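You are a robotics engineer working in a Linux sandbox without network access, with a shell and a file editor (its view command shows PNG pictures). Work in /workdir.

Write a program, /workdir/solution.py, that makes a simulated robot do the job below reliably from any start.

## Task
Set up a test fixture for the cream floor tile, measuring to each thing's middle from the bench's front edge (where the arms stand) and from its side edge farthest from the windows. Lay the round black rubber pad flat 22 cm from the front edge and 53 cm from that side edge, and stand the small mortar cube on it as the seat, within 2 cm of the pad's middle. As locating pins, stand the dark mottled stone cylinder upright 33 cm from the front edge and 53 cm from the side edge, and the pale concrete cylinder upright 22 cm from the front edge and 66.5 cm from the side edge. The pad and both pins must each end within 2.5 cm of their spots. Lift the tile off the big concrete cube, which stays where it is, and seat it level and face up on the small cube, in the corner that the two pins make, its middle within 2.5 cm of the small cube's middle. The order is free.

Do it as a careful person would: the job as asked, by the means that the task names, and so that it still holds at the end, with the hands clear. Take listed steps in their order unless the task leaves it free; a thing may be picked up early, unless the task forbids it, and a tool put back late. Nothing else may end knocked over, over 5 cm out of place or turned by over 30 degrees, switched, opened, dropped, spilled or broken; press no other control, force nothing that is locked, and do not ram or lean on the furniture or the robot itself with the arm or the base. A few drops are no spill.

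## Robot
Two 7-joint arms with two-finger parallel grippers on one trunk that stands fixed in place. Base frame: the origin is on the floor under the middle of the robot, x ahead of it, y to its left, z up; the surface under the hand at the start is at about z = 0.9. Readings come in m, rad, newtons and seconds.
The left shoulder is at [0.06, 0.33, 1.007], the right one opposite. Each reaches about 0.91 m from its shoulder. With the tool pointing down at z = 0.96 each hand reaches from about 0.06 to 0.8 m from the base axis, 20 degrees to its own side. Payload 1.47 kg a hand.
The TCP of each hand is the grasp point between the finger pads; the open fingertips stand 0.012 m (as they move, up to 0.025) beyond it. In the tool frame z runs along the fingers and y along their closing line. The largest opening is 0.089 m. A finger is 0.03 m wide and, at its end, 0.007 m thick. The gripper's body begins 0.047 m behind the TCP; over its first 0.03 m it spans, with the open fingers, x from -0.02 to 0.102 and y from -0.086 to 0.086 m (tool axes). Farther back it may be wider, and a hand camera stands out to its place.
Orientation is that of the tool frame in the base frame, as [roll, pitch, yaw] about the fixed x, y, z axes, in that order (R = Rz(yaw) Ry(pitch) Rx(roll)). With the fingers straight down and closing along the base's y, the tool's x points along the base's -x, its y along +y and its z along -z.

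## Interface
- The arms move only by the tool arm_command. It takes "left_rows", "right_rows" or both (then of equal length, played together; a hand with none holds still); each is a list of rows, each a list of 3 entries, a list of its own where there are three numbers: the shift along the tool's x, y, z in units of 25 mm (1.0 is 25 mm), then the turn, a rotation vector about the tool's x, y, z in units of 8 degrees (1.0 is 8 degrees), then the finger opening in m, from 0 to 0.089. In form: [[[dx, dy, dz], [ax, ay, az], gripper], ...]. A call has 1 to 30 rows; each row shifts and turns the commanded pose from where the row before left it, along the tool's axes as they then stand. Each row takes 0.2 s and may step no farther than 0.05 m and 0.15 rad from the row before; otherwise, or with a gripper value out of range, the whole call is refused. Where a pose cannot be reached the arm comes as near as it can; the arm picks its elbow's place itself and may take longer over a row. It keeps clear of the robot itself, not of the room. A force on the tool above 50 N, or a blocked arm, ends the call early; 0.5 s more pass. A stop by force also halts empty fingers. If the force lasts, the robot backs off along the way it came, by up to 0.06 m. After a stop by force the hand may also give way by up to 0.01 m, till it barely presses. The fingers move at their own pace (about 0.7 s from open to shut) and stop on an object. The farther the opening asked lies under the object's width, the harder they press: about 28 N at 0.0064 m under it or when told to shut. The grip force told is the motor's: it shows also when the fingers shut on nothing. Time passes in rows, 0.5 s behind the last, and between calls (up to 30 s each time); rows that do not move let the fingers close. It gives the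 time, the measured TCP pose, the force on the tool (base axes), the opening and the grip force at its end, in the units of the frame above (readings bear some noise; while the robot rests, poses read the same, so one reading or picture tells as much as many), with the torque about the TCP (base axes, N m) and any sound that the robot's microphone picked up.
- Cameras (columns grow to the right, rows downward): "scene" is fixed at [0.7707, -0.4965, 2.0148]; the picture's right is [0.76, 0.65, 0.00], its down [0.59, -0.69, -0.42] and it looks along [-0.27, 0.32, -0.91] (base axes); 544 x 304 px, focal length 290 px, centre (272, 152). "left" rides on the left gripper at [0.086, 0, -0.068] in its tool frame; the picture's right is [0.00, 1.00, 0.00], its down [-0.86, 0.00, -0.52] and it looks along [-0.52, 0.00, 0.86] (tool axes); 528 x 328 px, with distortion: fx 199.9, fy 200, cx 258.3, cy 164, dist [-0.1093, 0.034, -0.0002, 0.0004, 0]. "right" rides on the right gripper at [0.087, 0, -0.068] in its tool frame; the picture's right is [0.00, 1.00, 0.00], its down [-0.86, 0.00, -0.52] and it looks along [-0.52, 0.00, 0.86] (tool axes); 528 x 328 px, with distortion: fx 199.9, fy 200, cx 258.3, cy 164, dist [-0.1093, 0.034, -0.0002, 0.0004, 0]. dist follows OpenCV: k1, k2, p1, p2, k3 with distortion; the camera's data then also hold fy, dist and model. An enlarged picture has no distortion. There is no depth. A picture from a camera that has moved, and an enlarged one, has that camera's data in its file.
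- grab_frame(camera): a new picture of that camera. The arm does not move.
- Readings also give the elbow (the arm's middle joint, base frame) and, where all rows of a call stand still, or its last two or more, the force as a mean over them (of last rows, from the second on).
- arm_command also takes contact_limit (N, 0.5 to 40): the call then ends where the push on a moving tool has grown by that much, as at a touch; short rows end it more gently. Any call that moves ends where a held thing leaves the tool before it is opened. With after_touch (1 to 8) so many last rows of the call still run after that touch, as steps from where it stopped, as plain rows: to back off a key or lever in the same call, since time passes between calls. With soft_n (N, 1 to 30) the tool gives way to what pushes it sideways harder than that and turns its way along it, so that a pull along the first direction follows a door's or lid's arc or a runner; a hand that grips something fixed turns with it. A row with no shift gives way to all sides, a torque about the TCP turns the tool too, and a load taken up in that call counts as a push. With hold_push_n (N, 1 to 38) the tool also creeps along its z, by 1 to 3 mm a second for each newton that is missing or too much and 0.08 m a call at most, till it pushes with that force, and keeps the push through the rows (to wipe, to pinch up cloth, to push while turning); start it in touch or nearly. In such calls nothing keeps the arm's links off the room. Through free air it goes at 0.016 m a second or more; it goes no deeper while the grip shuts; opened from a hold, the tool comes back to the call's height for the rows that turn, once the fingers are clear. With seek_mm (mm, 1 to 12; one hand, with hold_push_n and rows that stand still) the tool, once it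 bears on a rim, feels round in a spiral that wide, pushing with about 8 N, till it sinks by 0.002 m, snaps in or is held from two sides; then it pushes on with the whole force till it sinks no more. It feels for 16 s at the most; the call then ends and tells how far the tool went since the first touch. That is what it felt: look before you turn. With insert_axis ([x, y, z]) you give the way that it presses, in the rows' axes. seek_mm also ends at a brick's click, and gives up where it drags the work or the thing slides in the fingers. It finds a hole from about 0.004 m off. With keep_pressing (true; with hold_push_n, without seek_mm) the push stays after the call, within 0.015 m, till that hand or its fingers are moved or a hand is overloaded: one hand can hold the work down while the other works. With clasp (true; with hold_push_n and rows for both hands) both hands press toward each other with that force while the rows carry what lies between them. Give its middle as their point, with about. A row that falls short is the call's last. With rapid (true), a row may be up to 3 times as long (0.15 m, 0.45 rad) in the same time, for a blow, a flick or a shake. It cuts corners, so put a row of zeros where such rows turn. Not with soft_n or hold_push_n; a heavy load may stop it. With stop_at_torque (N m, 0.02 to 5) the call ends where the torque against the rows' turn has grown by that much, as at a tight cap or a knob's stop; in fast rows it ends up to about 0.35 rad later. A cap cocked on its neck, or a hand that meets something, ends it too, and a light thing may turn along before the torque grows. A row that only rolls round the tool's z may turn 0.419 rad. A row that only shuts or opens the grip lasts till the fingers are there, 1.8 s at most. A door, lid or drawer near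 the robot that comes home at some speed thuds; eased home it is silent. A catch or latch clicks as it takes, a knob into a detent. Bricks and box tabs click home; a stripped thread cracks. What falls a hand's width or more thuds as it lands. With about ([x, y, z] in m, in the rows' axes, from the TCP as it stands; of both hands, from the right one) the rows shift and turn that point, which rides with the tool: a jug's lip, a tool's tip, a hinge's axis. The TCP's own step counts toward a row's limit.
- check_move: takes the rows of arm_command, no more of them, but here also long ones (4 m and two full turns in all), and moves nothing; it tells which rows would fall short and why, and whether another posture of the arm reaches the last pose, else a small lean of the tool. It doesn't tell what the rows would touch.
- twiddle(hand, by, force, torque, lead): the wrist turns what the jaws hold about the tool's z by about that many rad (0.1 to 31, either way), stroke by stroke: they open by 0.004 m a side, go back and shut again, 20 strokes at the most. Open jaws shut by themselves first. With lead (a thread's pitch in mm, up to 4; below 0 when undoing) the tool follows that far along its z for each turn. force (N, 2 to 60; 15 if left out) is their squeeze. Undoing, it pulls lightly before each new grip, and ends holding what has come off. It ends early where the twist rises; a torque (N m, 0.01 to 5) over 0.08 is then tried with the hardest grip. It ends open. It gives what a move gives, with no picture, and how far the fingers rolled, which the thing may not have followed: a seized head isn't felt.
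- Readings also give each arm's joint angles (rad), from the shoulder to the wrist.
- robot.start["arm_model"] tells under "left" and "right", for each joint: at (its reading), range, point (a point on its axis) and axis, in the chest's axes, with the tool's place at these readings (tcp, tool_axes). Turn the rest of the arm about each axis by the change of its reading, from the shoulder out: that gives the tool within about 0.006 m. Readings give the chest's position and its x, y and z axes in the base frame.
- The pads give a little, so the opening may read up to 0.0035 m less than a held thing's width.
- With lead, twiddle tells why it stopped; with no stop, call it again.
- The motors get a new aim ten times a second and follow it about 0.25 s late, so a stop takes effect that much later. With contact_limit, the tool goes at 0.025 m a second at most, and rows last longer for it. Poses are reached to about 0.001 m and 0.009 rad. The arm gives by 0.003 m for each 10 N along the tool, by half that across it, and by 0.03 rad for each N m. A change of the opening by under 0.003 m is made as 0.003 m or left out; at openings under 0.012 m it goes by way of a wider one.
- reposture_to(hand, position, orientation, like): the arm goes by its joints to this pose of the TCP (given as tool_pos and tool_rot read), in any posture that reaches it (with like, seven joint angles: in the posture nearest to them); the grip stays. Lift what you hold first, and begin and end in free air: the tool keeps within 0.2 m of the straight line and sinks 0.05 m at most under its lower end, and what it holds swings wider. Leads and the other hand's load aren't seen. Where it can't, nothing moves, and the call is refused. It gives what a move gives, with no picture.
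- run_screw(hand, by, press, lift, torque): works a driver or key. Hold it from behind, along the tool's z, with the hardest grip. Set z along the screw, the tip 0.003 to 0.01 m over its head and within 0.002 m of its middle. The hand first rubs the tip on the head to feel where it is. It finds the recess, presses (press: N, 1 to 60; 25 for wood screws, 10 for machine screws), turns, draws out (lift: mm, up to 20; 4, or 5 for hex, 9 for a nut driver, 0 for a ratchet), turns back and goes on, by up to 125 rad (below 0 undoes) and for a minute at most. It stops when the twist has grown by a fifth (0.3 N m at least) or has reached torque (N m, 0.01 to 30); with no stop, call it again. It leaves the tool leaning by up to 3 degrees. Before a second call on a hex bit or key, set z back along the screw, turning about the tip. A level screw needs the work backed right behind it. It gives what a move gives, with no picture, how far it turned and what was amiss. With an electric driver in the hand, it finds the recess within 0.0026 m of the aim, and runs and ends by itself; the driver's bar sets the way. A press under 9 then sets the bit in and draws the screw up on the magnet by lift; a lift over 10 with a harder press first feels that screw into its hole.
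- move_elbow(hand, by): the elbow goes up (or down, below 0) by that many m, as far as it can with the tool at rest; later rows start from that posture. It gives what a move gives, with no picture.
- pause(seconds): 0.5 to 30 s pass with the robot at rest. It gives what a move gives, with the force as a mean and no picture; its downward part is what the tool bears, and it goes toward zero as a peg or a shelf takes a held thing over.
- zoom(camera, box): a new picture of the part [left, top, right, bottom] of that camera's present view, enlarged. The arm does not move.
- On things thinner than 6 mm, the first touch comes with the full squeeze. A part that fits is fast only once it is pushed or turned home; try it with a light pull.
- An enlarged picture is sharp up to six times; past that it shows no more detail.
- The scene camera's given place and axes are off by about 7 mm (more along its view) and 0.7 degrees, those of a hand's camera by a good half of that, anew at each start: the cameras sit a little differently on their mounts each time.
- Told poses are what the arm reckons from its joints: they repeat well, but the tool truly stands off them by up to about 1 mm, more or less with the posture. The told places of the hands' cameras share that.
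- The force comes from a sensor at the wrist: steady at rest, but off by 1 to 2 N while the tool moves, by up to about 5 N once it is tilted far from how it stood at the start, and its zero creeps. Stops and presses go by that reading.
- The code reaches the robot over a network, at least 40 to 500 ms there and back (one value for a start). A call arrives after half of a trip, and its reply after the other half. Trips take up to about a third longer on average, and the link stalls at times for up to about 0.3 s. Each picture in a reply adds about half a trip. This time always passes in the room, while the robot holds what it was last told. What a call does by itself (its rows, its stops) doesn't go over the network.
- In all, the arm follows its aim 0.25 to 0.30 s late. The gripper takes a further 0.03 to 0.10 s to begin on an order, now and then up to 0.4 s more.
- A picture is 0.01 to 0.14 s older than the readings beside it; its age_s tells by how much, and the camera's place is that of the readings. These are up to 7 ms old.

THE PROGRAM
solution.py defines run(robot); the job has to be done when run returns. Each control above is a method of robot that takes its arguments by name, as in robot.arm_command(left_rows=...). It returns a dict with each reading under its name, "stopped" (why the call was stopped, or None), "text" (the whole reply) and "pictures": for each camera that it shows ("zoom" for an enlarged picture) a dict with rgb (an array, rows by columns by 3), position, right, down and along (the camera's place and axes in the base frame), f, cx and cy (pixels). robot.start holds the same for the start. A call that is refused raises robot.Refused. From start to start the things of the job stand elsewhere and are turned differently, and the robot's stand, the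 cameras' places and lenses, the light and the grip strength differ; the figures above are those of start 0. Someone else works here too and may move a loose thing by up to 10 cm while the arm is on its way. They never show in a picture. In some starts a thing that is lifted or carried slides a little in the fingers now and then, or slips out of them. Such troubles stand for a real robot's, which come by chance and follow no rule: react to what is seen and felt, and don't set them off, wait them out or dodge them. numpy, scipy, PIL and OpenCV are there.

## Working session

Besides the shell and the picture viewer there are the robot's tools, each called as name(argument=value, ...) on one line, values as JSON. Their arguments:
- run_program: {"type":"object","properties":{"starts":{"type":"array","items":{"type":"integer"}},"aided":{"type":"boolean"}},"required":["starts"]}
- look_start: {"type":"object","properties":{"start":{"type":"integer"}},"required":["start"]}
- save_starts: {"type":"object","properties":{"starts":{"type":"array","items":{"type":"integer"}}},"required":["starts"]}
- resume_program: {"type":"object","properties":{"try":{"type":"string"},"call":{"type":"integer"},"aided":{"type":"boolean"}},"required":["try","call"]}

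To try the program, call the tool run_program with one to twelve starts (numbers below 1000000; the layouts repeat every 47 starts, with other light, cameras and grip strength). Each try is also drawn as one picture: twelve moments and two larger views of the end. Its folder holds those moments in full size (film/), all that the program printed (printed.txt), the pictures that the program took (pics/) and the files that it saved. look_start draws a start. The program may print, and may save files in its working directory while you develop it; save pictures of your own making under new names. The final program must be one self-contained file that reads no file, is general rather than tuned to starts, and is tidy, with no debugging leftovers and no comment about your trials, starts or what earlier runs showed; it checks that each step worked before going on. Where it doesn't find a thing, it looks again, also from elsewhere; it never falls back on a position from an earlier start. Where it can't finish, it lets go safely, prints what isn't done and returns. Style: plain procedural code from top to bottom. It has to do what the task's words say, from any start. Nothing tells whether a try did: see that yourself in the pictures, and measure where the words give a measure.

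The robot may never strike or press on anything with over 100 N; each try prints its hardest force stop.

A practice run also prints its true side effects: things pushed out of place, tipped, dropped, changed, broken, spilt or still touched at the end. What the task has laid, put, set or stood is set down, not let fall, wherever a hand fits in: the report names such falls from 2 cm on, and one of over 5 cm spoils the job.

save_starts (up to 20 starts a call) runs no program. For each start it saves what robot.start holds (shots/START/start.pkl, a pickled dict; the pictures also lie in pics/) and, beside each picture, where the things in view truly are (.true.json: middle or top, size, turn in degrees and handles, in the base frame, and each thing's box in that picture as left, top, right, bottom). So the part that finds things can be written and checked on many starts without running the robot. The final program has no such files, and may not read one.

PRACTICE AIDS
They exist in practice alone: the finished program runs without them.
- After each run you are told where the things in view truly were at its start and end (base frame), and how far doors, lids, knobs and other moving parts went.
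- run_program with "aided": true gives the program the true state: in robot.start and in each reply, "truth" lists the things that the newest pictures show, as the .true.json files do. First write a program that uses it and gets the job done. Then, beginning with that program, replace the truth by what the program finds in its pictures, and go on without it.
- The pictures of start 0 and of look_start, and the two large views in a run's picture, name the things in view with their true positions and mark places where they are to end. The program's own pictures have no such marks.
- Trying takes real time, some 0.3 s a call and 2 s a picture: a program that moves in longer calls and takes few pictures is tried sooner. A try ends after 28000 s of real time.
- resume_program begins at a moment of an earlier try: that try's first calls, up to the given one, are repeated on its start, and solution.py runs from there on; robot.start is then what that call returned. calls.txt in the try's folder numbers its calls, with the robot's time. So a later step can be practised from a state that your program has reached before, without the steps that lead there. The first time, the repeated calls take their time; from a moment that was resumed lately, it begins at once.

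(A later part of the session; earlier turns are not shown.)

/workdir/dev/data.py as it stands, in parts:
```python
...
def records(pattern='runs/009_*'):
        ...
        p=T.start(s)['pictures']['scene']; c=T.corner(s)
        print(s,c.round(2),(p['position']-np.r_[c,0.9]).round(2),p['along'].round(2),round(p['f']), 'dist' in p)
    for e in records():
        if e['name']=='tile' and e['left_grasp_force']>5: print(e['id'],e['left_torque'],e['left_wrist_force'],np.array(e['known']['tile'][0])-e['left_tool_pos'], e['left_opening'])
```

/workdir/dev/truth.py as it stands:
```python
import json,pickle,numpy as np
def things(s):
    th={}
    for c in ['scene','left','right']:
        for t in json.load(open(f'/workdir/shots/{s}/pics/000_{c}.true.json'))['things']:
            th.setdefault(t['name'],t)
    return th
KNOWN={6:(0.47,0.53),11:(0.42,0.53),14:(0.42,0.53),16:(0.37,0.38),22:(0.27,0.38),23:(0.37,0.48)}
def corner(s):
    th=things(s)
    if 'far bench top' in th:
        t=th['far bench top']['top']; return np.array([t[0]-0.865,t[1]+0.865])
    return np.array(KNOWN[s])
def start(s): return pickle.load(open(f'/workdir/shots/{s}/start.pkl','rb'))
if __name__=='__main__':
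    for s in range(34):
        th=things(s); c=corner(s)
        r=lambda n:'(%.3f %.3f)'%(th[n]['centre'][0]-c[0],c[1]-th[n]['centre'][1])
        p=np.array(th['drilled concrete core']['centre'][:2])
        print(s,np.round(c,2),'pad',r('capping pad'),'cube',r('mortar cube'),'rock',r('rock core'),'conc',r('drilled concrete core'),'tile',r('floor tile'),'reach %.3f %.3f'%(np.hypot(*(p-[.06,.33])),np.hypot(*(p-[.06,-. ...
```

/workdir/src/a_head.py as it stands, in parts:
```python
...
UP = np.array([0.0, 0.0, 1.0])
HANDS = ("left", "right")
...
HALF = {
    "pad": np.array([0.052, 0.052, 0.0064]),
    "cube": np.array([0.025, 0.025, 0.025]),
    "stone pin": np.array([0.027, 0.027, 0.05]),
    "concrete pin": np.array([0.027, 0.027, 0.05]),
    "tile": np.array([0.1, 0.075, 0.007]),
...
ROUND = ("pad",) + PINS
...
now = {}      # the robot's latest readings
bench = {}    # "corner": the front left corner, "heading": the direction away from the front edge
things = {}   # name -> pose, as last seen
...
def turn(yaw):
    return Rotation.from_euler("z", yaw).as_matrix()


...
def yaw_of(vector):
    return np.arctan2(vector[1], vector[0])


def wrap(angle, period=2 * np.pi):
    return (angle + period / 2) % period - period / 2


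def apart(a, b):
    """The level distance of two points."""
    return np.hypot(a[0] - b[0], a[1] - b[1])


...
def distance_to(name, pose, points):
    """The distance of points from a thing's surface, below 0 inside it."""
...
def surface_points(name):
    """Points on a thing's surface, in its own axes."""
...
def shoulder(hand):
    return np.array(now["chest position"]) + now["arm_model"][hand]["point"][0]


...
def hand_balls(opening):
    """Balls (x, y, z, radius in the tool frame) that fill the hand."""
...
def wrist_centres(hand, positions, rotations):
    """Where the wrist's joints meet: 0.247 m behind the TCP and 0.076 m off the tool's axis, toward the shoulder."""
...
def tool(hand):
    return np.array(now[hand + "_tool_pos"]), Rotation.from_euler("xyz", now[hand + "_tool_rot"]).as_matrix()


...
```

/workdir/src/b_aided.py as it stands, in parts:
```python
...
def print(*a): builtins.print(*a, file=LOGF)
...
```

```bash
cd /workdir && cat > src/b_see.py <<'EOF'


# ---------------------------------------------------------------- seeing

P = dict(sig=1.0, c1=1.0, c2=4.0, wide=4.0, step=3.0, blur=2.0)

def project(view, points):
    """Pixel columns, rows and depths of points."""
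    local = (points - view["position"]) @ view["axes"]
    depth = np.maximum(local[..., 2], 1e-3)
    return view["cx"] + view["f"] * local[..., 0] / depth, view["cy"] + view["f"] * local[..., 1] / depth, depth


def sample(image, columns, rows):
    """The image's values at two-dimensional arrays of places; 0 outside it."""
    return cv2.remap(image, columns.astype(np.float32), rows.astype(np.float32), cv2.INTER_LINEAR)


def prepare(picture):
    """A view: the camera's data, the brightness and the sharp edges (their direction as a doubled angle)."""
    view = {key: picture[key] for key in ("position", "f", "cx", "cy")}
    view["axes"] = np.column_stack([picture["right"], picture["down"], picture["along"]])
    rgb = picture["rgb"].astype(np.float32)
    if "dist" in picture:
        lens = np.array([[picture["f"], 0, picture["cx"]], [0, picture["fy"], picture["cy"]], [0, 0, 1]])
        plain = lens.copy()
        plain[1, 1] = picture["f"]
        rgb = cv2.undistort(rgb, lens, np.array(picture["dist"]), None, plain)
    view["rgb"] = rgb
    view["brightness"] = cv2.GaussianBlur(rgb.mean(2), (0, 0), 1.5)
    channels = cv2.GaussianBlur(np.log(rgb + 20) @ np.float32([[1, 1, 1], [1, -1, 1], [1, 0, -2]]), (0, 0), P["sig"])
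    slopes = cv2.Sobel(channels, -1, 1, 0) + 1j * cv2.Sobel(channels, -1, 0, 1)
    slopes /= np.median(np.abs(slopes), axis=(0, 1)) + 1e-3
    energy = (np.abs(slopes) ** 2).sum(2)
    edges = (slopes ** 2).sum(2) / (energy + P["c1"] * cv2.GaussianBlur(energy, (0, 0), P["wide"]) + P["c2"])
    view["edges"] = np.dstack([edges.real, edges.imag]).astype(np.float32)
    return view


def edge_model(name):
    """Short pieces of a thing's edges: middles, spans, the normals of the two faces that meet there, and which are sharp."""
    half = HALF[name]
    if name in ROUND:
        angles = np.linspace(0, 2 * np.pi, 24, endpoint=False)
        corners = np.c_[np.cos(angles), np.sin(angles), np.zeros(24)] * half * 1.004
    else:
        corners = np.array([(1, 1, 0), (-1, 1, 0), (-1, -1, 0), (1, -1, 0)]) * half
    sides = np.roll(corners, -1, 0) - corners
    normals = np.cross(sides, UP) / np.linalg.norm(sides, axis=1, keepdims=True)
    rise, pieces = half[2] * UP, []
    for i, (corner, side, normal) in enumerate(zip(corners, sides, normals)):
        for start, span, other, sharp in ((corner + rise, side, UP, True), (corner - rise, side, -UP, True),
                                          (corner - rise, 2 * rise, normals[i - 1], name not in ROUND)):
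            count = int(np.linalg.norm(span) / (0.4 * half.max())) + 1
            pieces += [(start + (k + 0.5) / count * span, span / count, normal, other, sharp) for k in range(count)]
    return [np.array(column) for column in zip(*pieces)]


MODELS = {name: edge_model(name) for name in HALF}


def edge_scores(view, edges, nearest, name, centres, rotation):
    """For each centre, how well the thing's visible edges would lie on the picture's, and the share of them in view."""
    middles, spans, first, second = [(part @ rotation.T).astype(np.float32) for part in MODELS[name][:4]]
    to_camera = (view["position"] - centres).astype(np.float32)
    facing = [to_camera @ normals.T > (middles * normals).sum(1) for normals in (first, second)]
    shown = (facing[0] != facing[1]) | (facing[0] & MODELS[name][4])
    used = shown.any(0)
    axes = view["axes"].astype(np.float32)
    x, y, depth = [(middles[used] @ axis)[None] - (to_camera @ axis)[:, None] for axis in axes.T]
    depth = np.maximum(depth, 1e-3)
    x, y = x / depth, y / depth
    dx, dy, dz = (spans[used] @ axes).T
    dx, dy = dx - x * dz, dy - y * dz
    length = np.hypot(dx, dy) + 1e-9
    columns, rows = view["cx"] + view["f"] * x, view["cy"] + view["f"] * y
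    found = sample(edges, columns, rows)
    agreement = (found[..., 0] * (dy * dy - dx * dx) - found[..., 1] * 2 * dx * dy) / length ** 2
    weights = shown[:, used] * length / depth
    free = weights * (sample(nearest, columns, rows) > depth - 0.01)
    share = free.sum(1) / (weights.sum(1) + 1e-9)
    return (free * agreement).sum(1) / (weights.sum(1) + 1e-9) / (0.25 + 0.75 * share), share


def nearest_map(view, skip):
    """For each pixel, the depth of a hand or of another thing that covers it."""
    shapes = []
    for name, (centre, rotation) in things.items():
        if name not in skip:
            columns, rows, depth = project(view, centre + surface_points(name) @ rotation.T)
            if depth.min() > 0.01:
                shapes.append((np.median(depth), cv2.convexHull(np.c_[columns, rows].astype(np.int32))))
    nearest = np.full(view["brightness"].shape, 9, np.float32)
    for depth, outline in sorted(shapes, key=lambda shape: -shape[0]):
        cv2.fillConvexPoly(nearest, outline, float(depth))
    for column, row, depth, radius in zip(*project(view, view["robot"][:, :3]), view["robot"][:, 3]):
        if depth > 2 * radius:
            cv2.circle(nearest, (int(column), int(row)), int(1.15 * view["f"] * radius / depth) + 2, float(depth - radius), -1)
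    return nearest


def robot_balls():
    """Balls (x, y, z, radius in the base frame) that cover both hands and arms."""
    balls = []
    for hand in HANDS:
        position, rotation = tool(hand)
        own = hand_balls(now[hand + "_opening"])
        balls += list(np.c_[position + own[:, :3] @ rotation.T, own[:, 3]])
        joints = [position - 0.247 * rotation[:, 2], wrist_centres(hand, position[None], rotation[None])[0],
                  np.array(now[hand + "_elbow"]), shoulder(hand)]
        balls += [(*centre, 0.05) for a, b in zip(joints, joints[1:]) for centre in np.linspace(a, b, 9)]
    return np.array(balls)


def grid(reach, step):
    """Level offsets within reach."""
    line = np.arange(-int(reach / step), int(reach / step) + 1) * step
    offsets = np.stack(np.meshgrid(line, line, [0.0]), -1).reshape(-1, 3)
    return offsets[np.linalg.norm(offsets, axis=1) <= reach * 1.001]


def best_poses(view, edges, nearest, name, centres, rotations, count):
    """The best-scoring poses that lie apart from each other, as (score, centre, rotation, share in view)."""
    results = np.array([np.hstack([edge_scores(view, edges, nearest, name, part, rotation)
                                   for part in np.array_split(centres, len(centres) // 4000 + 1)]) for rotation in rotations])
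    scores, best = results[:, 0].max(0), []
    for _ in range(count):
        i = scores.argmax()
        j = results[:, 0, i].argmax()
        best.append((results[j, 0, i], centres[i], rotations[j], results[j, 1, i]))
        scores[np.linalg.norm(centres - centres[i], axis=1) < 0.012] = -9
    return best


def match(view, name, around, reach, yaw_reach=np.pi):
    centre, rotation = around
    pixel = project(view, centre)[2] / view["f"]
    step = max(P["step"] * pixel, 0.003)
    nearest = nearest_map(view, (name,))
    period = 0 if name in ROUND else np.pi if name == "tile" else np.pi / 2
    yaw_step = step / HALF[name][0]
    count = int(min(yaw_reach, period / 2) / yaw_step + 0.5)
    rotations = [turn(k * yaw_step) @ rotation for k in range(-count, count + 1)]
    centres = centre + grid(reach, step)
    columns, rows, _ = project(view, centres)
    centres = centres[sample(nearest, columns[None, :32000], rows[None, :32000])[0] > 0] if len(centres) < 32000 else centres
    for other, pose in things.items():
        if other != name:
            centres = centres[distance_to(other, pose, centres) > HALF[name].min() - 0.006]
    if not len(centres):
        return []
    soft = cv2.GaussianBlur(view["edges"], (0, 0), P["blur"] / P["step"] * step / pixel)
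    results = []
    for score, centre, rotation, share in best_poses(view, soft, nearest, name, centres, rotations, 8):
        for fine in (1 / 2, 1 / 6, 1 / 18):
            rotations = [turn(k * fine * yaw_step) @ rotation for k in (range(-2, 3) if period else [0])]
            score, centre, rotation, share = best_poses(view, view["edges"], nearest, name, centre + grid(3 * fine * step, fine * step), rotations, 1)[0]
        results.append((score, centre, rotation, share))
    return sorted(results, key=lambda result: -result[0])
EOF
cat > dev/ev.py <<'EOF'
import sys,time,pickle
sys.path.insert(0,'/workdir/dev')
exec(open('/workdir/src/a_head.py').read()+open('/workdir/src/b_see.py').read())
import data
np.set_printoptions(precision=3,suppress=True,linewidth=200)
def setup(e):
    now.clear(); now.update(e); things.clear(); things.update(e['known']); things.update(e['true'])
    bench.update(corner=np.r_[e['corner'],0.9],heading=0.0)
    v=prepare(e['picture']); v['robot']=robot_balls(); return v
def draw(img,view,name,pose,col):
    m,s,a,b,sharp=MODELS[name]; R=pose[1]; c=view['position']-pose[0]
    fa=((c-m@R.T)*(a@R.T)).sum(1)>0; fb=((c-m@R.T)*(b@R.T)).sum(1)>0
    sh=(fa!=fb)|(fa&sharp)
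    u,v,_=project(view,pose[0]+m[sh]@R.T)
    for x,y in zip(u,v):
        if 0<=x<img.shape[1]-1 and 0<=y<img.shape[0]-1: img[int(round(y)),int(round(x))]=col
if __name__=='__main__':
    for a in sys.argv[2:]:
        k,x=a.split('='); P[k]=float(x)
    rng=np.random.default_rng(0); rows=[]
    for e in data.records(sys.argv[1]):
        n=e['name']
        if n not in e['true'] or e['kind']=='scene': continue
        v=setup(e); tp=e['true'][n]; t=time.time()
        off=np.r_[rng.uniform(-0.04,0.04,2),0]
        R=turn(yaw_of(tp[1][:,0])+rng.uniform(-0.2,0.2))
        if n=='tile': R=R@turn(np.pi)
        res=match(v,n,(tp[0]+off,R),0.12,0.4 if n=='tile' else np.pi)
        if not res: print(e['id'],n,'none'); continue
        good=[r for r in res if apart(r[1],tp[0])<0.016]; bad=[r for r in res if apart(r[1],tp[0])>=0.016]
        g=good[0] if good else None
        per=np.pi if n=='tile' else np.pi/2
        print('%-16s %-12s %-5s'%(e['id'],n,e['kind']), 'MISS' if g is None else 'score %.2f share %.2f err %s %.1f'%(g[0],g[3],((g[1]-tp[0])[:2]*1000).round(1),0 if n in ROUND else np.degrees(wrap(yaw_of(g[2][:,0])-yaw_of(tp[1][:,0]),per))), 'false %.2f'%(bad[0][0] if bad else 0), '%.1fs'%(time.time()-t), '<<<<' if g is None or (bad and bad[0][0]>g[0]*0.85) else '',flush=True)
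EOF
python3 dev/ev.py 'runs/009_start[04]' 
```

```text
009_start0#1     cube         zoom  score 0.43 share 1.00 err [-4.4  8.6] -0.2 false 0.25 0.1s 
009_start0#2     concrete pin zoom  score 0.51 share 1.00 err [-8.3  6.7] 0.0 false 0.33 0.0s 
009_start0#3     tile         zoom  score 0.52 share 1.00 err [-4.  10.7] -0.1 false 0.39 0.1s 
009_start0#4     pad          left  score 0.70 share 1.00 err [ 2.9 -0.8] 0.0 false 0.00 0.0s 
009_start0#5     tile         right score 0.30 share 0.95 err [0.5 2.6] 3.0 false 0.26 0.1s <<<<
009_start0#6     stone pin    right score 0.57 share 1.00 err [-5.   3.4] 0.0 false 0.20 0.0s 
009_start0#7     stone pin    right score 0.51 share 1.00 err [-4.2  3. ] 0.0 false 0.18 0.0s 
009_start0#8     stone pin    right score 0.55 share 1.00 err [-4.6  4.2] 0.0 false 0.18 0.0s 
009_start0#9     pad          right score 0.70 share 1.00 err [-5.9  2.3] 0.0 false 0.17 0.0s 
009_start0#10    pad          right score 0.61 share 1.00 err [-5.   2.2] 0.0 false 0.18 0.0s 
009_start0#11    pad          right score 0.68 share 1.00 err [-5.2  2.3] 0.0 false 0.18 0.0s 
009_start0#12    cube         right score 0.53 share 1.00 err [-5.7 -0.1] -0.4 false 0.23 0.1s 
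009_start0#13    cube         right score 0.50 share 1.00 err [-5.3 -0.2] 0.0 false 0.20 0.1s 
009_start0#14    cube         right score 0.55 share 1.00 err [-5.3  2.7] 0.0 false 0.25 0.1s 
009_start0#15    tile         left  score 0.51 share 0.96 err [ 5.5 -7.7] -0.1 false 0.33 0.1s 
009_start0#16    tile         left  score 0.60 share 1.00 err [ 7.  -8.9] 0.2 false 0.56 0.1s <<<<
009_start0#17    tile         zoom  score 0.54 share 1.00 err [-4.  10.6] -0.1 false 0.41 0.1s 
009_start0#18    tile         zoom  MISS false 0.13 0.0s <<<<
009_start0#19    tile         left  score 0.62 share 1.00 err [ 6.7 -7.3] -0.2 false 0.52 0.1s 
009_start0#20    tile         zoom  score 0.49 share 1.00 err [-4.1 10.3] -0.4 false 0.33 0.1s 
009_start0#21    concrete pin right score 0.52 share 1.00 err [-2.8  6. ] 0.0 false 0.21 0.0s 
009_start0#22    concrete pin right score 0.44 share 1.00 err [-2.9  5.2] 0.0 false 0.20 0.0s 
009_start0#23    concrete pin right score 0.37 share 1.00 err [-3.8 -1.1] 0.0 false 0.23 0.0s 
009_start0#24    tile         right score 0.41 share 1.00 err [-4.4  5.7] 0.2 false 0.30 0.1s 
009_start0#26    tile         zoom  score 0.49 share 1.00 err [-4.2  8.7] -0.8 false 0.35 0.1s 
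009_start4#1     cube         zoom  score 0.49 share 1.00 err [ 0.1 11.7] -3.1 false 0.23 0.1s 
009_start4#2     concrete pin zoom  score 0.31 share 1.00 err [-9.1  4.5] 0.0 false 0.59 0.0s <<<<
009_start4#3     tile         zoom  score 0.35 share 1.00 err [-11.8   2.7] -1.7 false 0.57 0.1s <<<<
009_start4#4     pad          left  score 0.68 share 1.00 err [5.8 3.7] 0.0 false 0.26 0.0s 
009_start4#5     tile         right score 0.43 share 0.95 err [-0.2  3.2] -0.4 false 0.30 0.1s 
009_start4#6     stone pin    left  score 0.46 share 1.00 err [ 3.5 -0.6] 0.0 false 0.18 0.0s 
009_start4#7     stone pin    left  score 0.34 share 1.00 err [ 3.4 -4.5] 0.0 false 0.20 0.0s 
009_start4#8     stone pin    left  score 0.51 share 1.00 err [3.8 0.4] 0.0 false 0.24 0.0s 
009_start4#9     pad          left  score 0.53 share 1.00 err [1.8 1.8] 0.0 false 0.00 0.0s 
009_start4#10    pad          left  score 0.41 share 1.00 err [5.7 2.7] 0.0 false 0.20 0.0s 
009_start4#11    pad          left  score 0.50 share 1.00 err [1.8 1.9] 0.0 false 0.22 0.0s 
009_start4#12    cube         left  score 0.39 share 1.00 err [-1.7  3.3] -0.0 false 0.21 0.1s 
009_start4#13    cube         left  score 0.37 share 1.00 err [-0.6  3.5] -0.8 false 0.34 0.1s <<<<
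009_start4#14    cube         left  score 0.45 share 1.00 err [1.8 1.9] -1.6 false 0.24 0.1s 
009_start4#15    tile         left  score 0.49 share 1.00 err [  4.3 -11.4] -0.6 false 0.40 0.1s 
009_start4#16    tile         left  MISS false 0.45 0.1s <<<<
009_start4#17    tile         zoom  score 0.40 share 1.00 err [-12.    8.4] -1.1 false 0.55 0.1s <<<<
009_start4#18 tile none
009_start4#19    tile         left  score 0.48 share 1.00 err [-3.   3.3] 17.0 false 0.54 0.1s <<<<
009_start4#20    tile         zoom  score 0.68 share 1.00 err [-4.2 14.7] -1.4 false 0.49 0.1s 
009_start4#21    concrete pin right score 0.54 share 1.00 err [0.9 3.9] 0.0 false 0.26 0.0s 
009_start4#22    concrete pin right score 0.50 share 1.00 err [0.7 3.4] 0.0 false 0.21 0.0s 
009_start4#23    concrete pin right score 0.41 share 1.00 err [-3.  -2.8] 0.0 false 0.22 0.0s 
009_start4#24    tile         right score 0.55 share 1.00 err [-0.6  3.5] -0.3 false 0.38 0.1s 
009_start4#26    tile         zoom  score 0.67 share 1.00 err [-3.9 14.7] -1.5 false 0.44 0.1s 
```

```bash
cd /workdir && cat > dev/fing.py <<'EOF'
exec(open('/workdir/dev/ev.py').read().split("if __name__")[0])
import truth as T
ims=[]
for e in data.records('runs/009_*'):
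    if not e['id'].endswith('#6'): continue
    v=setup(e); h=e['kind']; p,r=tool(h); o=e[h+'_opening']
    K=5; img=cv2.resize(np.clip(255*(v['rgb']/255)**0.6,0,255).astype(np.uint8)[190:300,120:400],None,fx=K,fy=K,interpolation=cv2.INTER_CUBIC)
    for s in (-1,1):
        pts=np.array([(x,s*y,z) for x in (-0.015,0.015) for y in (o/2,o/2+0.007) for z in (0.012,-0.01)])
        a,b,_=project(v,p+pts@r.T)
        for x,y in zip(a,b): cv2.circle(img,(int((x-120+.5)*K),int((y-190+.5)*K)),3,(255,0,0),-1)
    ims.append(img[:,:,::-1])
    print(e['id'],h,o,(v['position']-p)@r, v['f'],v['cx'],v['cy'])
cv2.imwrite('/tmp/f.png',np.vstack(ims[:3]))
EOF
python3 dev/fing.py
```

```text
009_start0#6 right 0.0888 [ 0.087 -0.    -0.069] 199.9 258.3 164.0
009_start13#6 left 0.0887 [ 0.087  0.001 -0.068] 199.9 258.3 164.0
009_start14#6 left 0.0888 [ 0.087 -0.001 -0.068] 199.9 258.3 164.0
009_start16#6 right 0.0887 [ 0.087 -0.    -0.067] 199.9 258.3 164.0
009_start22#6 right 0.0888 [ 0.086  0.001 -0.068] 199.9 258.3 164.0
009_start25#6 right 0.0888 [ 0.087  0.    -0.068] 199.9 258.3 164.0
009_start26#6 left 0.0887 [ 0.086 -0.    -0.068] 199.9 258.3 164.0
009_start29#6 left 0.0888 [ 0.087 -0.    -0.067] 199.9 258.3 164.0
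009_start32#6 left 0.0888 [ 0.087 -0.    -0.068] 199.9 258.3 164.0
009_start4#6 left 0.0887 [ 0.087 -0.    -0.068] 199.9 258.3 164.0
009_start5#6 left 0.0888 [ 0.087  0.    -0.068] 199.9 258.3 164.0
009_start6#6 left 0.0887 [ 0.086 -0.    -0.069] 199.9 258.3 164.0
```

View /tmp/f.png

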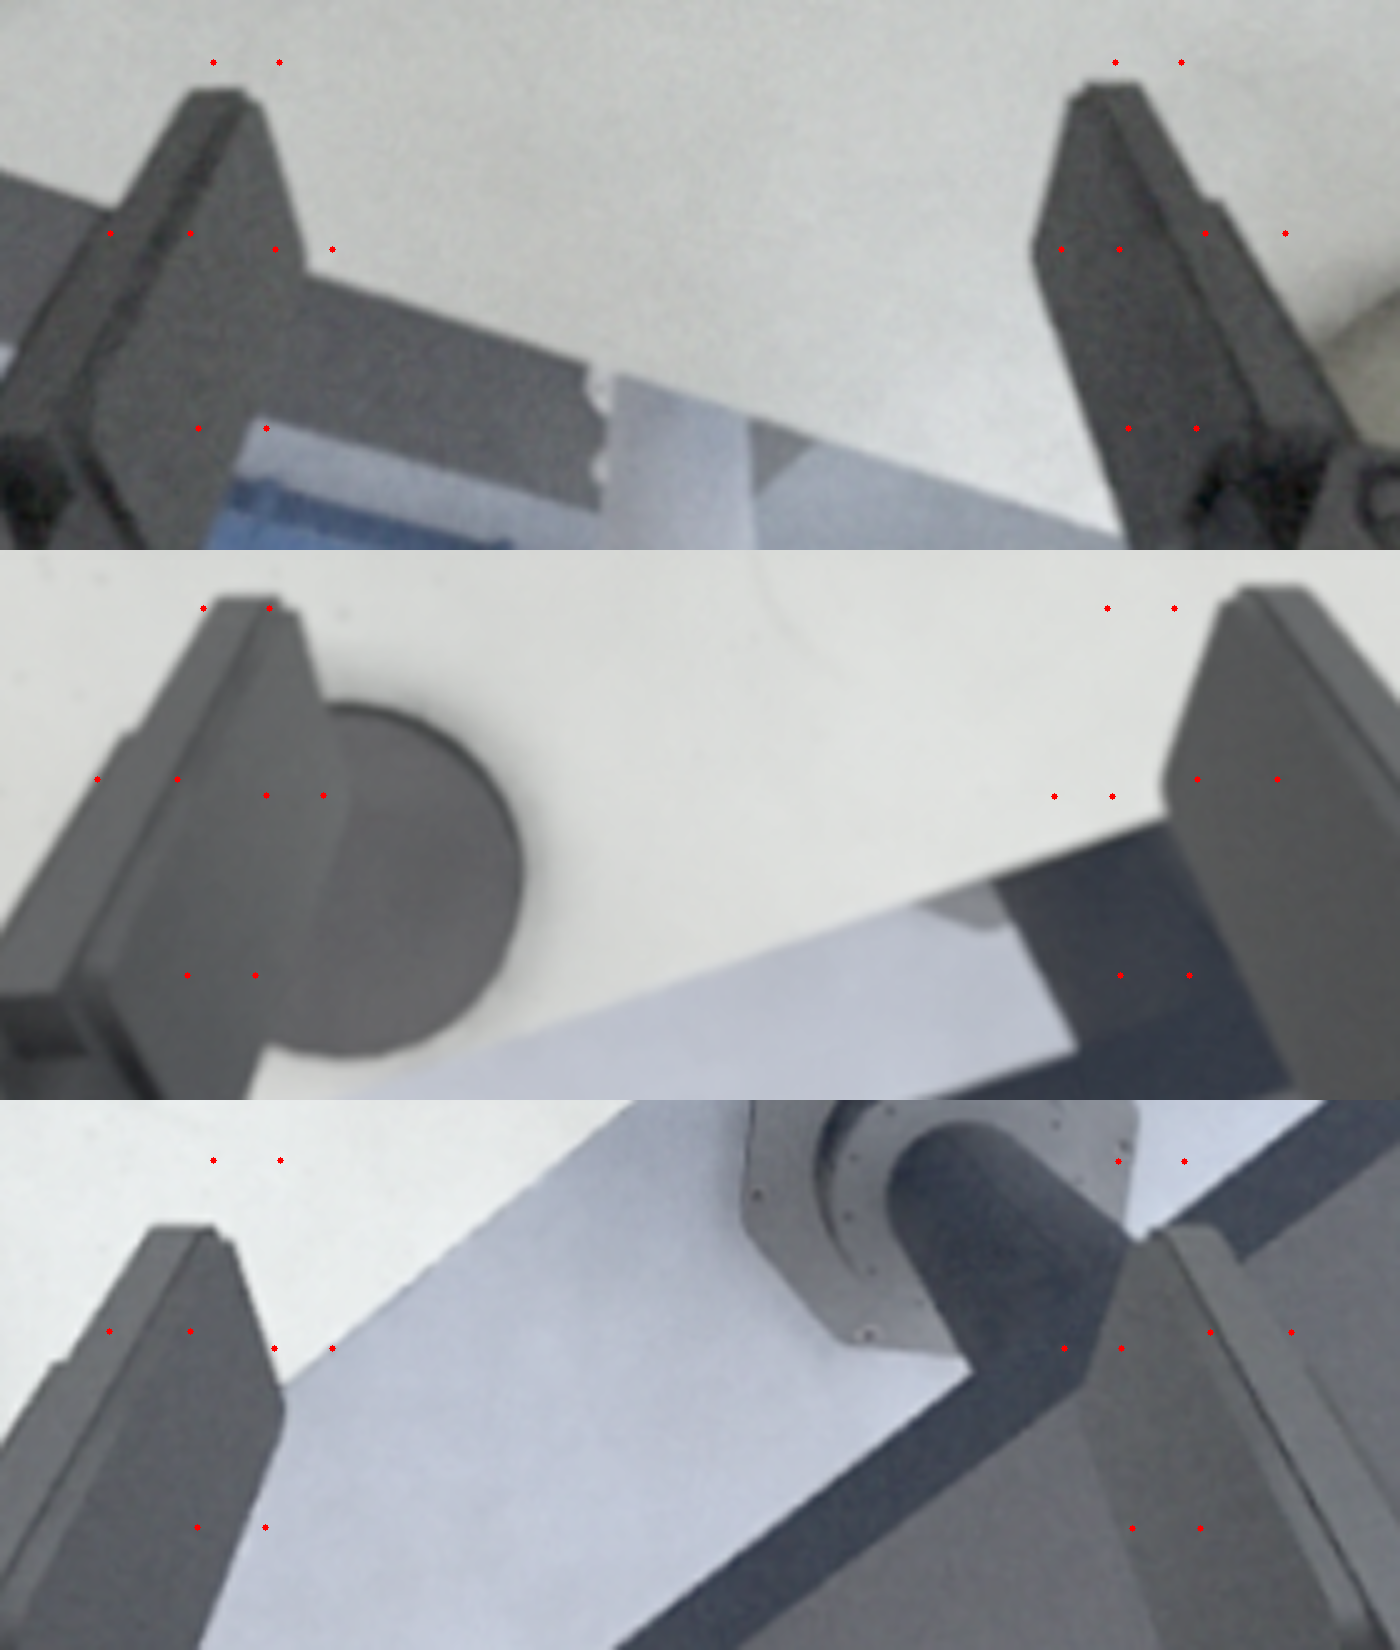

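```bash
cd /workdir && python3 - <<'EOF'
s=open('src/b_see.py').read()
s=s.replace('''def edge_model(name):
    """Short pieces of a thing's edges: middles, spans, the normals of the two faces that meet there, and which are sharp."""
    half = HALF[name]
    if name in ROUND:''','''def edge_model(half, is_round=False, middle=(0, 0, 0), piece=0.4):
    """Short pieces of a thing's edges: middles, spans, the normals of the two faces that meet there, and which are sharp."""
    if is_round:''')
s=s.replace("normals[i - 1], name not in ROUND)","normals[i - 1], not is_round)")
s=s.replace("(0.4 * half.max())","(piece * half.max())")
s=s.replace("pieces += [(start + (k","pieces += [(middle + start + (k")
s=s.replace('''    return [np.array(column) for column in zip(*pieces)]


MODELS = {name: edge_model(name) for name in HALF}
''','''    return pieces


MODELS = {name: edge_model(HALF[name], name in ROUND) for name in HALF}
FING = [0.015, 0.0035, 0.012, 0.0, 0.0479, 0.0]
MODELS["fingers"] = [piece for side in (-1, 1) for piece in edge_model(np.array(FING[:3]), False, (FING[3], side * FING[4], FING[5]), 0.2) if piece[0][2] > -0.011]
MODELS = {name: [np.array(column) for column in zip(*pieces)] for name, pieces in MODELS.items()}
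''')
s=s.replace('''def grid(reach, step):
    """Level offsets within reach."""
    line = np.arange(-int(reach / step), int(reach / step) + 1) * step
    offsets = np.stack(np.meshgrid(line, line, [0.0]), -1).reshape(-1, 3)''','''def grid(reach, step, level=True):
    """Offsets within reach."""
    line = np.arange(-int(reach / step + 0.01), int(reach / step + 0.01) + 1) * step
    offsets = np.stack(np.meshgrid(line, line, [0.0] if level else line), -1).reshape(-1, 3)''')
s+='''

def finger_offset(view, hand):
    centre, rotation = tool(hand)
    nearest = np.full(view["brightness"].shape, 9, np.float32)
    for reach, step, blur in ((0.02, 0.0012, 2.0), (0.0024, 0.0004, 0.5), (0.0006, 0.0001, 0.5)):
        edges = cv2.GaussianBlur(view["edges"], (0, 0), blur)
        rotations = [Rotation.from_rotvec(view["axes"][:, 2] * roll).as_matrix() @ rotation for roll in (np.arange(-2, 3) * step * 6)]
        score, centre, rotation, _ = best_poses(view, edges, nearest, "fingers", centre + grid(reach, step, False), rotations, 1)[0]
    return score, (centre - tool(hand)[0]) @ view["axes"], Rotation.from_matrix(rotation @ tool(hand)[1].T).as_rotvec() @ view["axes"]
'''
open('src/b_see.py','w').write(s)
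EOF
cat > dev/fing.py <<'EOF'
exec(open('/workdir/dev/ev.py').read().split("if __name__")[0])
import collections
out=collections.defaultdict(list)
for e in data.records('runs/009_*'):
    h=e['kind']
    if h not in HANDS or e[h+'_opening']<0.088: continue
    v=setup(e); t=time.time()
    s,d,r=finger_offset(v,h)
    out[e['start'],h].append(np.r_[s,d*1000,np.degrees(r[2]),int(e['id'].split('#')[1])])
for k,a in out.items():
    a=np.array(a); print(k,len(a),'first',a[0].round(2),'median',np.median(a,0).round(2)[:5],'std',a.std(0).round(2)[:5])
print(time.time()-t, np.mean([np.median(a,0) for a in out.values()],0))
pickle.dump(dict(out),open('/tmp/fing.pkl','wb'))
EOF
python3 dev/fing.py
```

```text
(0, 'left') 2 first [ 0.45  0.3  -0.54  6.22  0.41  4.  ] median [ 0.48  0.11 -0.05  6.43  0.14] std [0.03 0.19 0.49 0.21 0.28]
(0, 'right') 11 first [ 0.51 -3.49  2.13  2.19 -0.34  5.  ] median [ 0.49 -3.02  2.34  2.57 -0.34] std [0.04 0.26 0.2  0.53 0.18]
(13, 'left') 14 first [  0.53   6.69  -3.47 -11.02  -0.34   4.  ] median [  0.53   6.91  -4.09 -11.23  -0.45] std [0.04 0.28 0.41 0.58 0.4 ]
(13, 'right') 4 first [ 0.55  1.3  -0.62 -2.39  0.03  5.  ] median [ 0.55  1.69 -0.42 -1.85 -0.02] std [0.01 0.2  0.29 0.55 0.07]
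(14, 'left') 14 first [ 0.51 -1.23  4.27 -8.41  0.34  4.  ] median [ 0.5  -1.52  4.29 -8.92  0.07] std [0.03 0.32 0.17 0.31 0.17]
(14, 'right') 4 first [ 0.57 -3.61 -6.71 -5.07 -0.21  5.  ] median [ 0.57 -3.28 -6.61 -5.28 -0.38] std [0.01 0.24 0.1  0.44 0.11]
(16, 'left') 2 first [ 0.48 -1.41 -1.11 -3.59 -0.14  4.  ] median [ 0.5  -2.2  -0.83 -3.6  -0.31] std [0.03 0.79 0.28 0.01 0.17]
(16, 'right') 10 first [ 0.53 -2.01 -1.07  4.   -0.07  5.  ] median [ 0.52 -1.35 -1.14  4.85 -0.07] std [0.06 0.39 0.35 0.57 0.11]
(22, 'left') 2 first [ 0.48 -5.71 -1.9   1.04  0.21  4.  ] median [ 0.51 -6.26 -2.25  0.87 -0.14] std [0.03 0.54 0.35 0.17 0.34]
(22, 'right') 23 first [ 0.55  3.89 -2.02 -0.    0.    5.  ] median [ 0.56  3.74 -1.29  0.58 -0.07] std [0.04 0.45 0.39 0.41 0.13]
(25, 'left') 15 first [0.51 2.81 0.42 2.52 0.07 4.  ] median [0.52 2.8  0.37 2.52 0.14] std [0.03 0.27 0.23 0.58 0.17]
(25, 'right') 6 first [ 0.49  1.32 -1.24 -3.18 -0.24  5.  ] median [ 0.51  1.64 -1.57 -3.13 -0.34] std [0.02 0.19 0.19 0.57 0.08]
(26, 'left') 19 first [ 0.47  2.72  0.62  6.13 -0.07  4.  ] median [ 0.52  3.19  0.4   6.56 -0.03] std [0.04 0.32 0.21 0.48 0.1 ]
(26, 'right') 2 first [ 0.49 -2.1   2.39 -3.01  0.21  5.  ] median [ 0.51 -1.73  1.91 -2.95  0.28] std [0.02 0.37 0.48 0.06 0.07]
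(29, 'left') 13 first [ 0.55  0.92 -2.99 -5.48 -0.31  4.  ] median [ 0.56  0.8  -3.27 -5.28 -0.48] std [0.03 0.28 0.21 0.49 0.08]
(29, 'right') 1 first [ 0.52  2.91  1.33 -5.71 -0.07  5.  ] median [ 0.52  2.91  1.33 -5.71 -0.07] std [0. 0. 0. 0. 0.]
(32, 'left') 13 first [ 0.5   0.59  0.76 -7.39  0.58  4.  ] median [ 0.52  0.01  1.07 -7.55  0.34] std [0.04 0.33 0.18 0.41 0.19]
(32, 'right') 7 first [ 0.54 -6.69  4.78 -8.62  0.48  5.  ] median [ 0.54 -6.86  4.42 -8.63  0.48] std [0.01 0.19 0.27 0.37 0.07]
(4, 'left') 8 first [ 0.51 -1.59 -0.02  4.18 -0.03  4.  ] median [ 0.52 -1.84 -0.09  5.15 -0.29] std [0.05 0.24 0.33 0.48 0.18]
(4, 'right') 4 first [ 0.56 -3.93  1.33 -8.1   0.21  5.  ] median [ 0.56 -3.76  1.42 -7.74  0.28] std [0.04 0.38 0.61 0.54 0.13]
(5, 'left') 14 first [ 0.48 -0.7  -0.78 -1.78 -0.34  4.  ] median [ 0.49 -1.63 -0.64 -2.03 -0.5 ] std [0.07 0.45 2.02 3.57 0.2 ]
(5, 'right') 4 first [ 0.53  2.7  -1.59  5.3   0.28  5.  ] median [ 0.55  3.   -1.38  5.56  0.24] std [0.01 0.32 0.36 0.48 0.24]
(6, 'left') 14 first [ 0.51  1.   -0.34 -0.37  0.48  4.  ] median [ 0.54  1.66 -0.54 -0.36  0.34] std [0.03 0.31 0.23 0.4  0.13]
(6, 'right') 4 first [ 0.57  0.58 -3.7   0.32  0.48  5.  ] median [ 0.57  0.44 -3.56  0.47  0.21] std [0.01 0.1  0.31 0.28 0.12]
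0.31339049339294434 [ 0.526 -0.19  -0.424 -1.613 -0.041 16.333]
```

```bash
cd /workdir && cat > dev/ev2.py <<'EOF'
exec(open('/workdir/dev/ev.py').read().split("if __name__")[0])
for a in sys.argv[2:]:
    k,x=a.split('='); P[k]=float(x)
rng=np.random.default_rng(0); rows=[]; cal={}
for e in data.records(sys.argv[1]):
    h=e['kind']
    if h not in HANDS: continue
    v=setup(e)
    if (e['start'],h) not in cal: cal[e['start'],h]=finger_offset(v,h)
    _,d,r=cal[e['start'],h]
    Rc=Rotation.from_rotvec(-v['axes']@r).as_matrix(); p=tool(h)[0]
    v['position']=p+Rc@(v['position']-v['axes']@d-p); v['axes']=Rc@v['axes']
    for n,tp in e['true'].items():
        if n=='block' or (n!=e['name'] and not e['id'].endswith(('#4','#5'))): continue
        sh=edge_scores(v,v['edges'],nearest_map(v,(n,)),n,tp[0][None],tp[1])[1][0]
        if sh<0.6: continue
        off=np.r_[rng.uniform(-0.04,0.04,2),0]
        R=turn(yaw_of(tp[1][:,0])+rng.uniform(-0.2,0.2))
        if n=='tile': R=R@turn(np.pi)
        res=match(v,n,(tp[0]+off,R),0.12,0.4 if n=='tile' else np.pi)
        good=[r for r in res if apart(r[1],tp[0])<0.008]; bad=[r for r in res if apart(r[1],tp[0])>=0.008]
        g=good[0] if good else None
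        per=np.pi if n=='tile' else np.pi/2
        dist=np.linalg.norm(tp[0]-v['position'])
        if g is not None:
            err=(g[1]-tp[0])*1000; ye=0 if n in ROUND else np.degrees(wrap(yaw_of(g[2][:,0])-yaw_of(tp[1][:,0]),per))
            rows.append((n,n==e['name'],g[0],bad[0][0] if bad else 0,*(err@tool(h)[1]),ye,dist))
        if g is None or (bad and bad[0][0]>g[0]*0.85) or np.linalg.norm(err)>4 or abs(ye)>3:
            print('%-16s %-12s %-5s d %.2f'%(e['id'],n,e['kind'],dist), 'MISS' if g is None else 'score %.2f share %.2f err %s %.1f'%(g[0],g[3],err[:2].round(1),ye), 'false %.2f'%(bad[0][0] if bad else 0), bad and ((bad[0][1]-tp[0])[:2]*1000).round(),flush=True)
for n in HALF:
  for near in (True,False):
    a=np.array([r[2:] for r in rows if r[0]==n and r[1]==near])
    if len(a): print(n,near,len(a),'score',np.percentile(a[:,0],[0,10,50]).round(2),'false',np.percentile(a[:,1],[50,90,100]).round(2),'mean',a[:,2:6].mean(0).round(1),'std',a[:,2:6].std(0).round(1))
EOF
python3 dev/ev2.py 'runs/009_*'
```

```text
009_start0#15    tile         left  d 0.31 score 0.49 share 1.00 err [ 1.5 -4.2] 0.0 false 0.42 [ 9. -4.]
009_start0#16    tile         left  d 0.24 score 0.60 share 1.00 err [ 1.2 -4.1] 6.1 false 0.64 [ 16. -12.]
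009_start0#19    tile         left  d 0.24 score 0.57 share 1.00 err [-1.2  4.1] 1.4 false 0.53 [-11.   3.]
009_start13#21   tile         left  d 0.30 score 0.57 share 0.96 err [-0.7 -4.1] -0.2 false 0.45 [-52.  -4.]
009_start13#22   tile         left  d 0.23 score 0.65 share 1.00 err [-0.3 -3.6] -0.1 false 0.58 [ 7. -6.]
009_start13#25   tile         left  d 0.23 score 0.66 share 1.00 err [ 0.6 -3.5] 0.5 false 0.57 [ 10. -10.]
009_start14#4    stone pin    left  d 0.45 score 0.61 share 1.00 err [1.4 5.2] 0.0 false 0.37 [ -3. -14.]
009_start14#5    stone pin    right d 0.48 score 0.53 share 0.91 err [ 2.7 -6.8] 0.0 false 0.36 [  5. -14.]
009_start14#22   tile         left  d 0.23 score 0.68 share 1.00 err [ 1.7 -1.9] 0.0 false 0.58 [11. -7.]
009_start14#25   tile         left  d 0.23 score 0.64 share 1.00 err [0.9 0.5] 0.1 false 0.61 [-26. 100.]
009_start16#4    stone pin    left  d 0.47 score 0.60 share 1.00 err [2.1 5.8] 0.0 false 0.53 [ 3. 10.]
009_start16#19   tile         left  d 0.23 score 0.55 share 1.00 err [-1.6 -4.2] 2.6 false 0.61 [ 12. -10.]
009_start22#4    pad          left  d 0.38 score 0.75 share 1.00 err [4.5 2.5] 0.0 false 0.44 [4. 8.]
009_start22#4    stone pin    left  d 0.48 score 0.56 share 1.00 err [4.4 5.8] 0.0 false 0.37 [10. 16.]
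009_start22#5    stone pin    right d 0.48 score 0.51 share 1.00 err [ 2.1 -3.9] 0.0 false 0.31 [ 10. -27.]
009_start22#27   tile         left  d 0.30 score 0.55 share 1.00 err [-0.1 -4.9] -0.4 false 0.39 [-16.  -5.]
009_start22#28   tile         left  d 0.24 score 0.52 share 1.00 err [-4.   2.7] -10.7 false 0.65 [ 6. -7.]
009_start22#31   tile         left  d 0.24 score 0.56 share 0.92 err [0.6 2.1] 4.0 false 0.54 [ 5. -9.]
009_start25#25   tile         left  d 0.24 score 0.67 share 1.00 err [ 4.3 -5.3] 0.1 false 0.61 [  8. -18.]
009_start25#28   tile         left  d 0.24 score 0.68 share 1.00 err [ 2.8 -1.6] 0.5 false 0.61 [ 6. -5.]
009_start26#4    stone pin    left  d 0.51 MISS false 0.56 [-0.  8.]
009_start26#24   tile         left  d 0.31 score 0.56 share 1.00 err [ 2.5 -3.6] -0.1 false 0.46 [ 9. -4.]
009_start26#25   tile         left  d 0.24 score 0.66 share 1.00 err [ 1.5 -3.9] -0.1 false 0.57 [  5. -15.]
009_start26#28   tile         left  d 0.24 score 0.53 share 1.00 err [-2.5  3.9] 2.4 false 0.55 [ 17. -10.]
009_start29#18   tile         left  d 0.30 score 0.62 share 1.00 err [ 1.7 -4.1] -0.4 false 0.40 [  2. -17.]
009_start29#19   tile         left  d 0.23 score 0.67 share 1.00 err [ 2.7 -6.5] -0.0 false 0.62 [-2. -8.]
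009_start29#22   tile         left  d 0.23 score 0.62 share 1.00 err [ 2.6 -6.7] 15.7 false 0.68 [16. -1.]
009_start32#4    stone pin    left  d 0.43 score 0.60 share 1.00 err [1.4 5.6] 0.0 false 0.50 [2. 9.]
009_start32#5    stone pin    right d 0.50 score 0.60 share 1.00 err [ 1.4 -5.7] 0.0 false 0.41 [  5. -19.]
009_start32#10   stone pin    left  d 0.19 MISS false 0.44 [ 2. 11.]
009_start32#22   tile         left  d 0.23 score 0.64 share 1.00 err [ 1.1 -6.8] -0.4 false 0.61 [  3. -17.]
009_start32#25   tile         left  d 0.23 score 0.65 share 1.00 err [-2.2  1.2] 0.8 false 0.59 [10. -4.]
009_start4#4     pad          left  d 0.39 score 0.71 share 1.00 err [5.3 2. ] 0.0 false 0.56 [ 8. -2.]
009_start4#4     stone pin    left  d 0.47 score 0.36 share 1.00 err [ 0.3 -3.3] 0.0 false 0.52 [6. 7.]
009_start4#13    cube         left  d 0.17 score 0.40 share 1.00 err [ 1.1 -0.2] -1.3 false 0.38 [-145.   70.]
009_start4#15    tile         left  d 0.30 score 0.51 share 1.00 err [ 0.6 -7. ] -0.6 false 0.45 [ 7. -7.]
009_start4#16    tile         left  d 0.24 score 0.59 share 1.00 err [-0.8 -7.4] 4.5 false 0.65 [ 12. -20.]
009_start4#19    tile         left  d 0.24 score 0.56 share 1.00 err [ 0.7 -4.4] -1.4 false 0.60 [ 14. -12.]
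009_start5#4     pad          left  d 0.36 score 0.74 share 1.00 err [3.  2.8] 0.0 false 0.30 [-110.  -65.]
009_start5#4     stone pin    left  d 0.37 score 0.59 share 1.00 err [0.8 4.5] 0.0 false 0.35 [-0. 12.]
009_start5#5     stone pin    right d 0.55 score 0.52 share 0.68 err [ 0.4 -3.7] 0.0 false 0.49 [-1. 14.]
009_start5#21    tile         left  d 0.30 score 0.52 share 1.00 err [ 2.1 -5.4] -0.1 false 0.37 [-51.  -5.]
009_start5#22    tile         left  d 0.23 score 0.56 share 1.00 err [ 2.5 -6.8] 6.0 false 0.68 [-80.  80.]
009_start5#25    tile         left  d 0.24 score 0.46 share 1.00 err [1.7 0.7] 5.4 false 0.55 [29. 15.]
009_start6#21    tile         left  d 0.30 score 0.60 share 1.00 err [-0.9 -4.2] -0.1 false 0.41 [-17.  -4.]
009_start6#22    tile         left  d 0.24 MISS false 0.66 [  8. -14.]
009_start6#25    tile         left  d 0.24 score 0.66 share 1.00 err [-0.8 -5.2] 14.7 false 0.64 [14. -1.]
pad True 99 score [0.52 0.6  0.71] false [0.22 0.27 0.56] mean [ 0.7 -0.5  0.1  0. ] std [0.9 0.9 0.3 0. ]
cube True 39 score [0.37 0.41 0.48] false [0.29 0.34 0.38] mean [ 0.  -0.2 -0.  -0.6] std [0.8 1.  0.1 0.8]
cube False 11 score [0.43 0.44 0.47] false [0.29 0.31 0.31] mean [ 0.2 -1.   0.1 -0.8] std [0.9 1.  0.3 1. ]
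stone pin True 47 score [0.41 0.45 0.57] false [0.23 0.26 0.28] mean [ 0.7 -0.4  0.2  0. ] std [1.1 1.  0.3 0. ]
stone pin False 17 score [0.36 0.51 0.6 ] false [0.37 0.5  0.53] mean [ 1.2 -0.4  0.6  0. ] std [1.  4.1 0.5 0. ]
concrete pin True 37 score [0.37 0.43 0.52] false [0.25 0.29 0.31] mean [ 0.2 -0.1  0.   0. ] std [0.7 0.9 0.8 0. ]
concrete pin False 4 score [0.53 0.54 0.55] false [0.25 0.36 0.41] mean [-0.5 -1.1 -0.3  0. ] std [1.  1.2 0.6 0. ]
tile True 55 score [0.34 0.45 0.56] false [0.42 0.63 0.68] mean [0.2 0.1 2.1 1. ] std [1.3 0.7 2.9 3.5]
```

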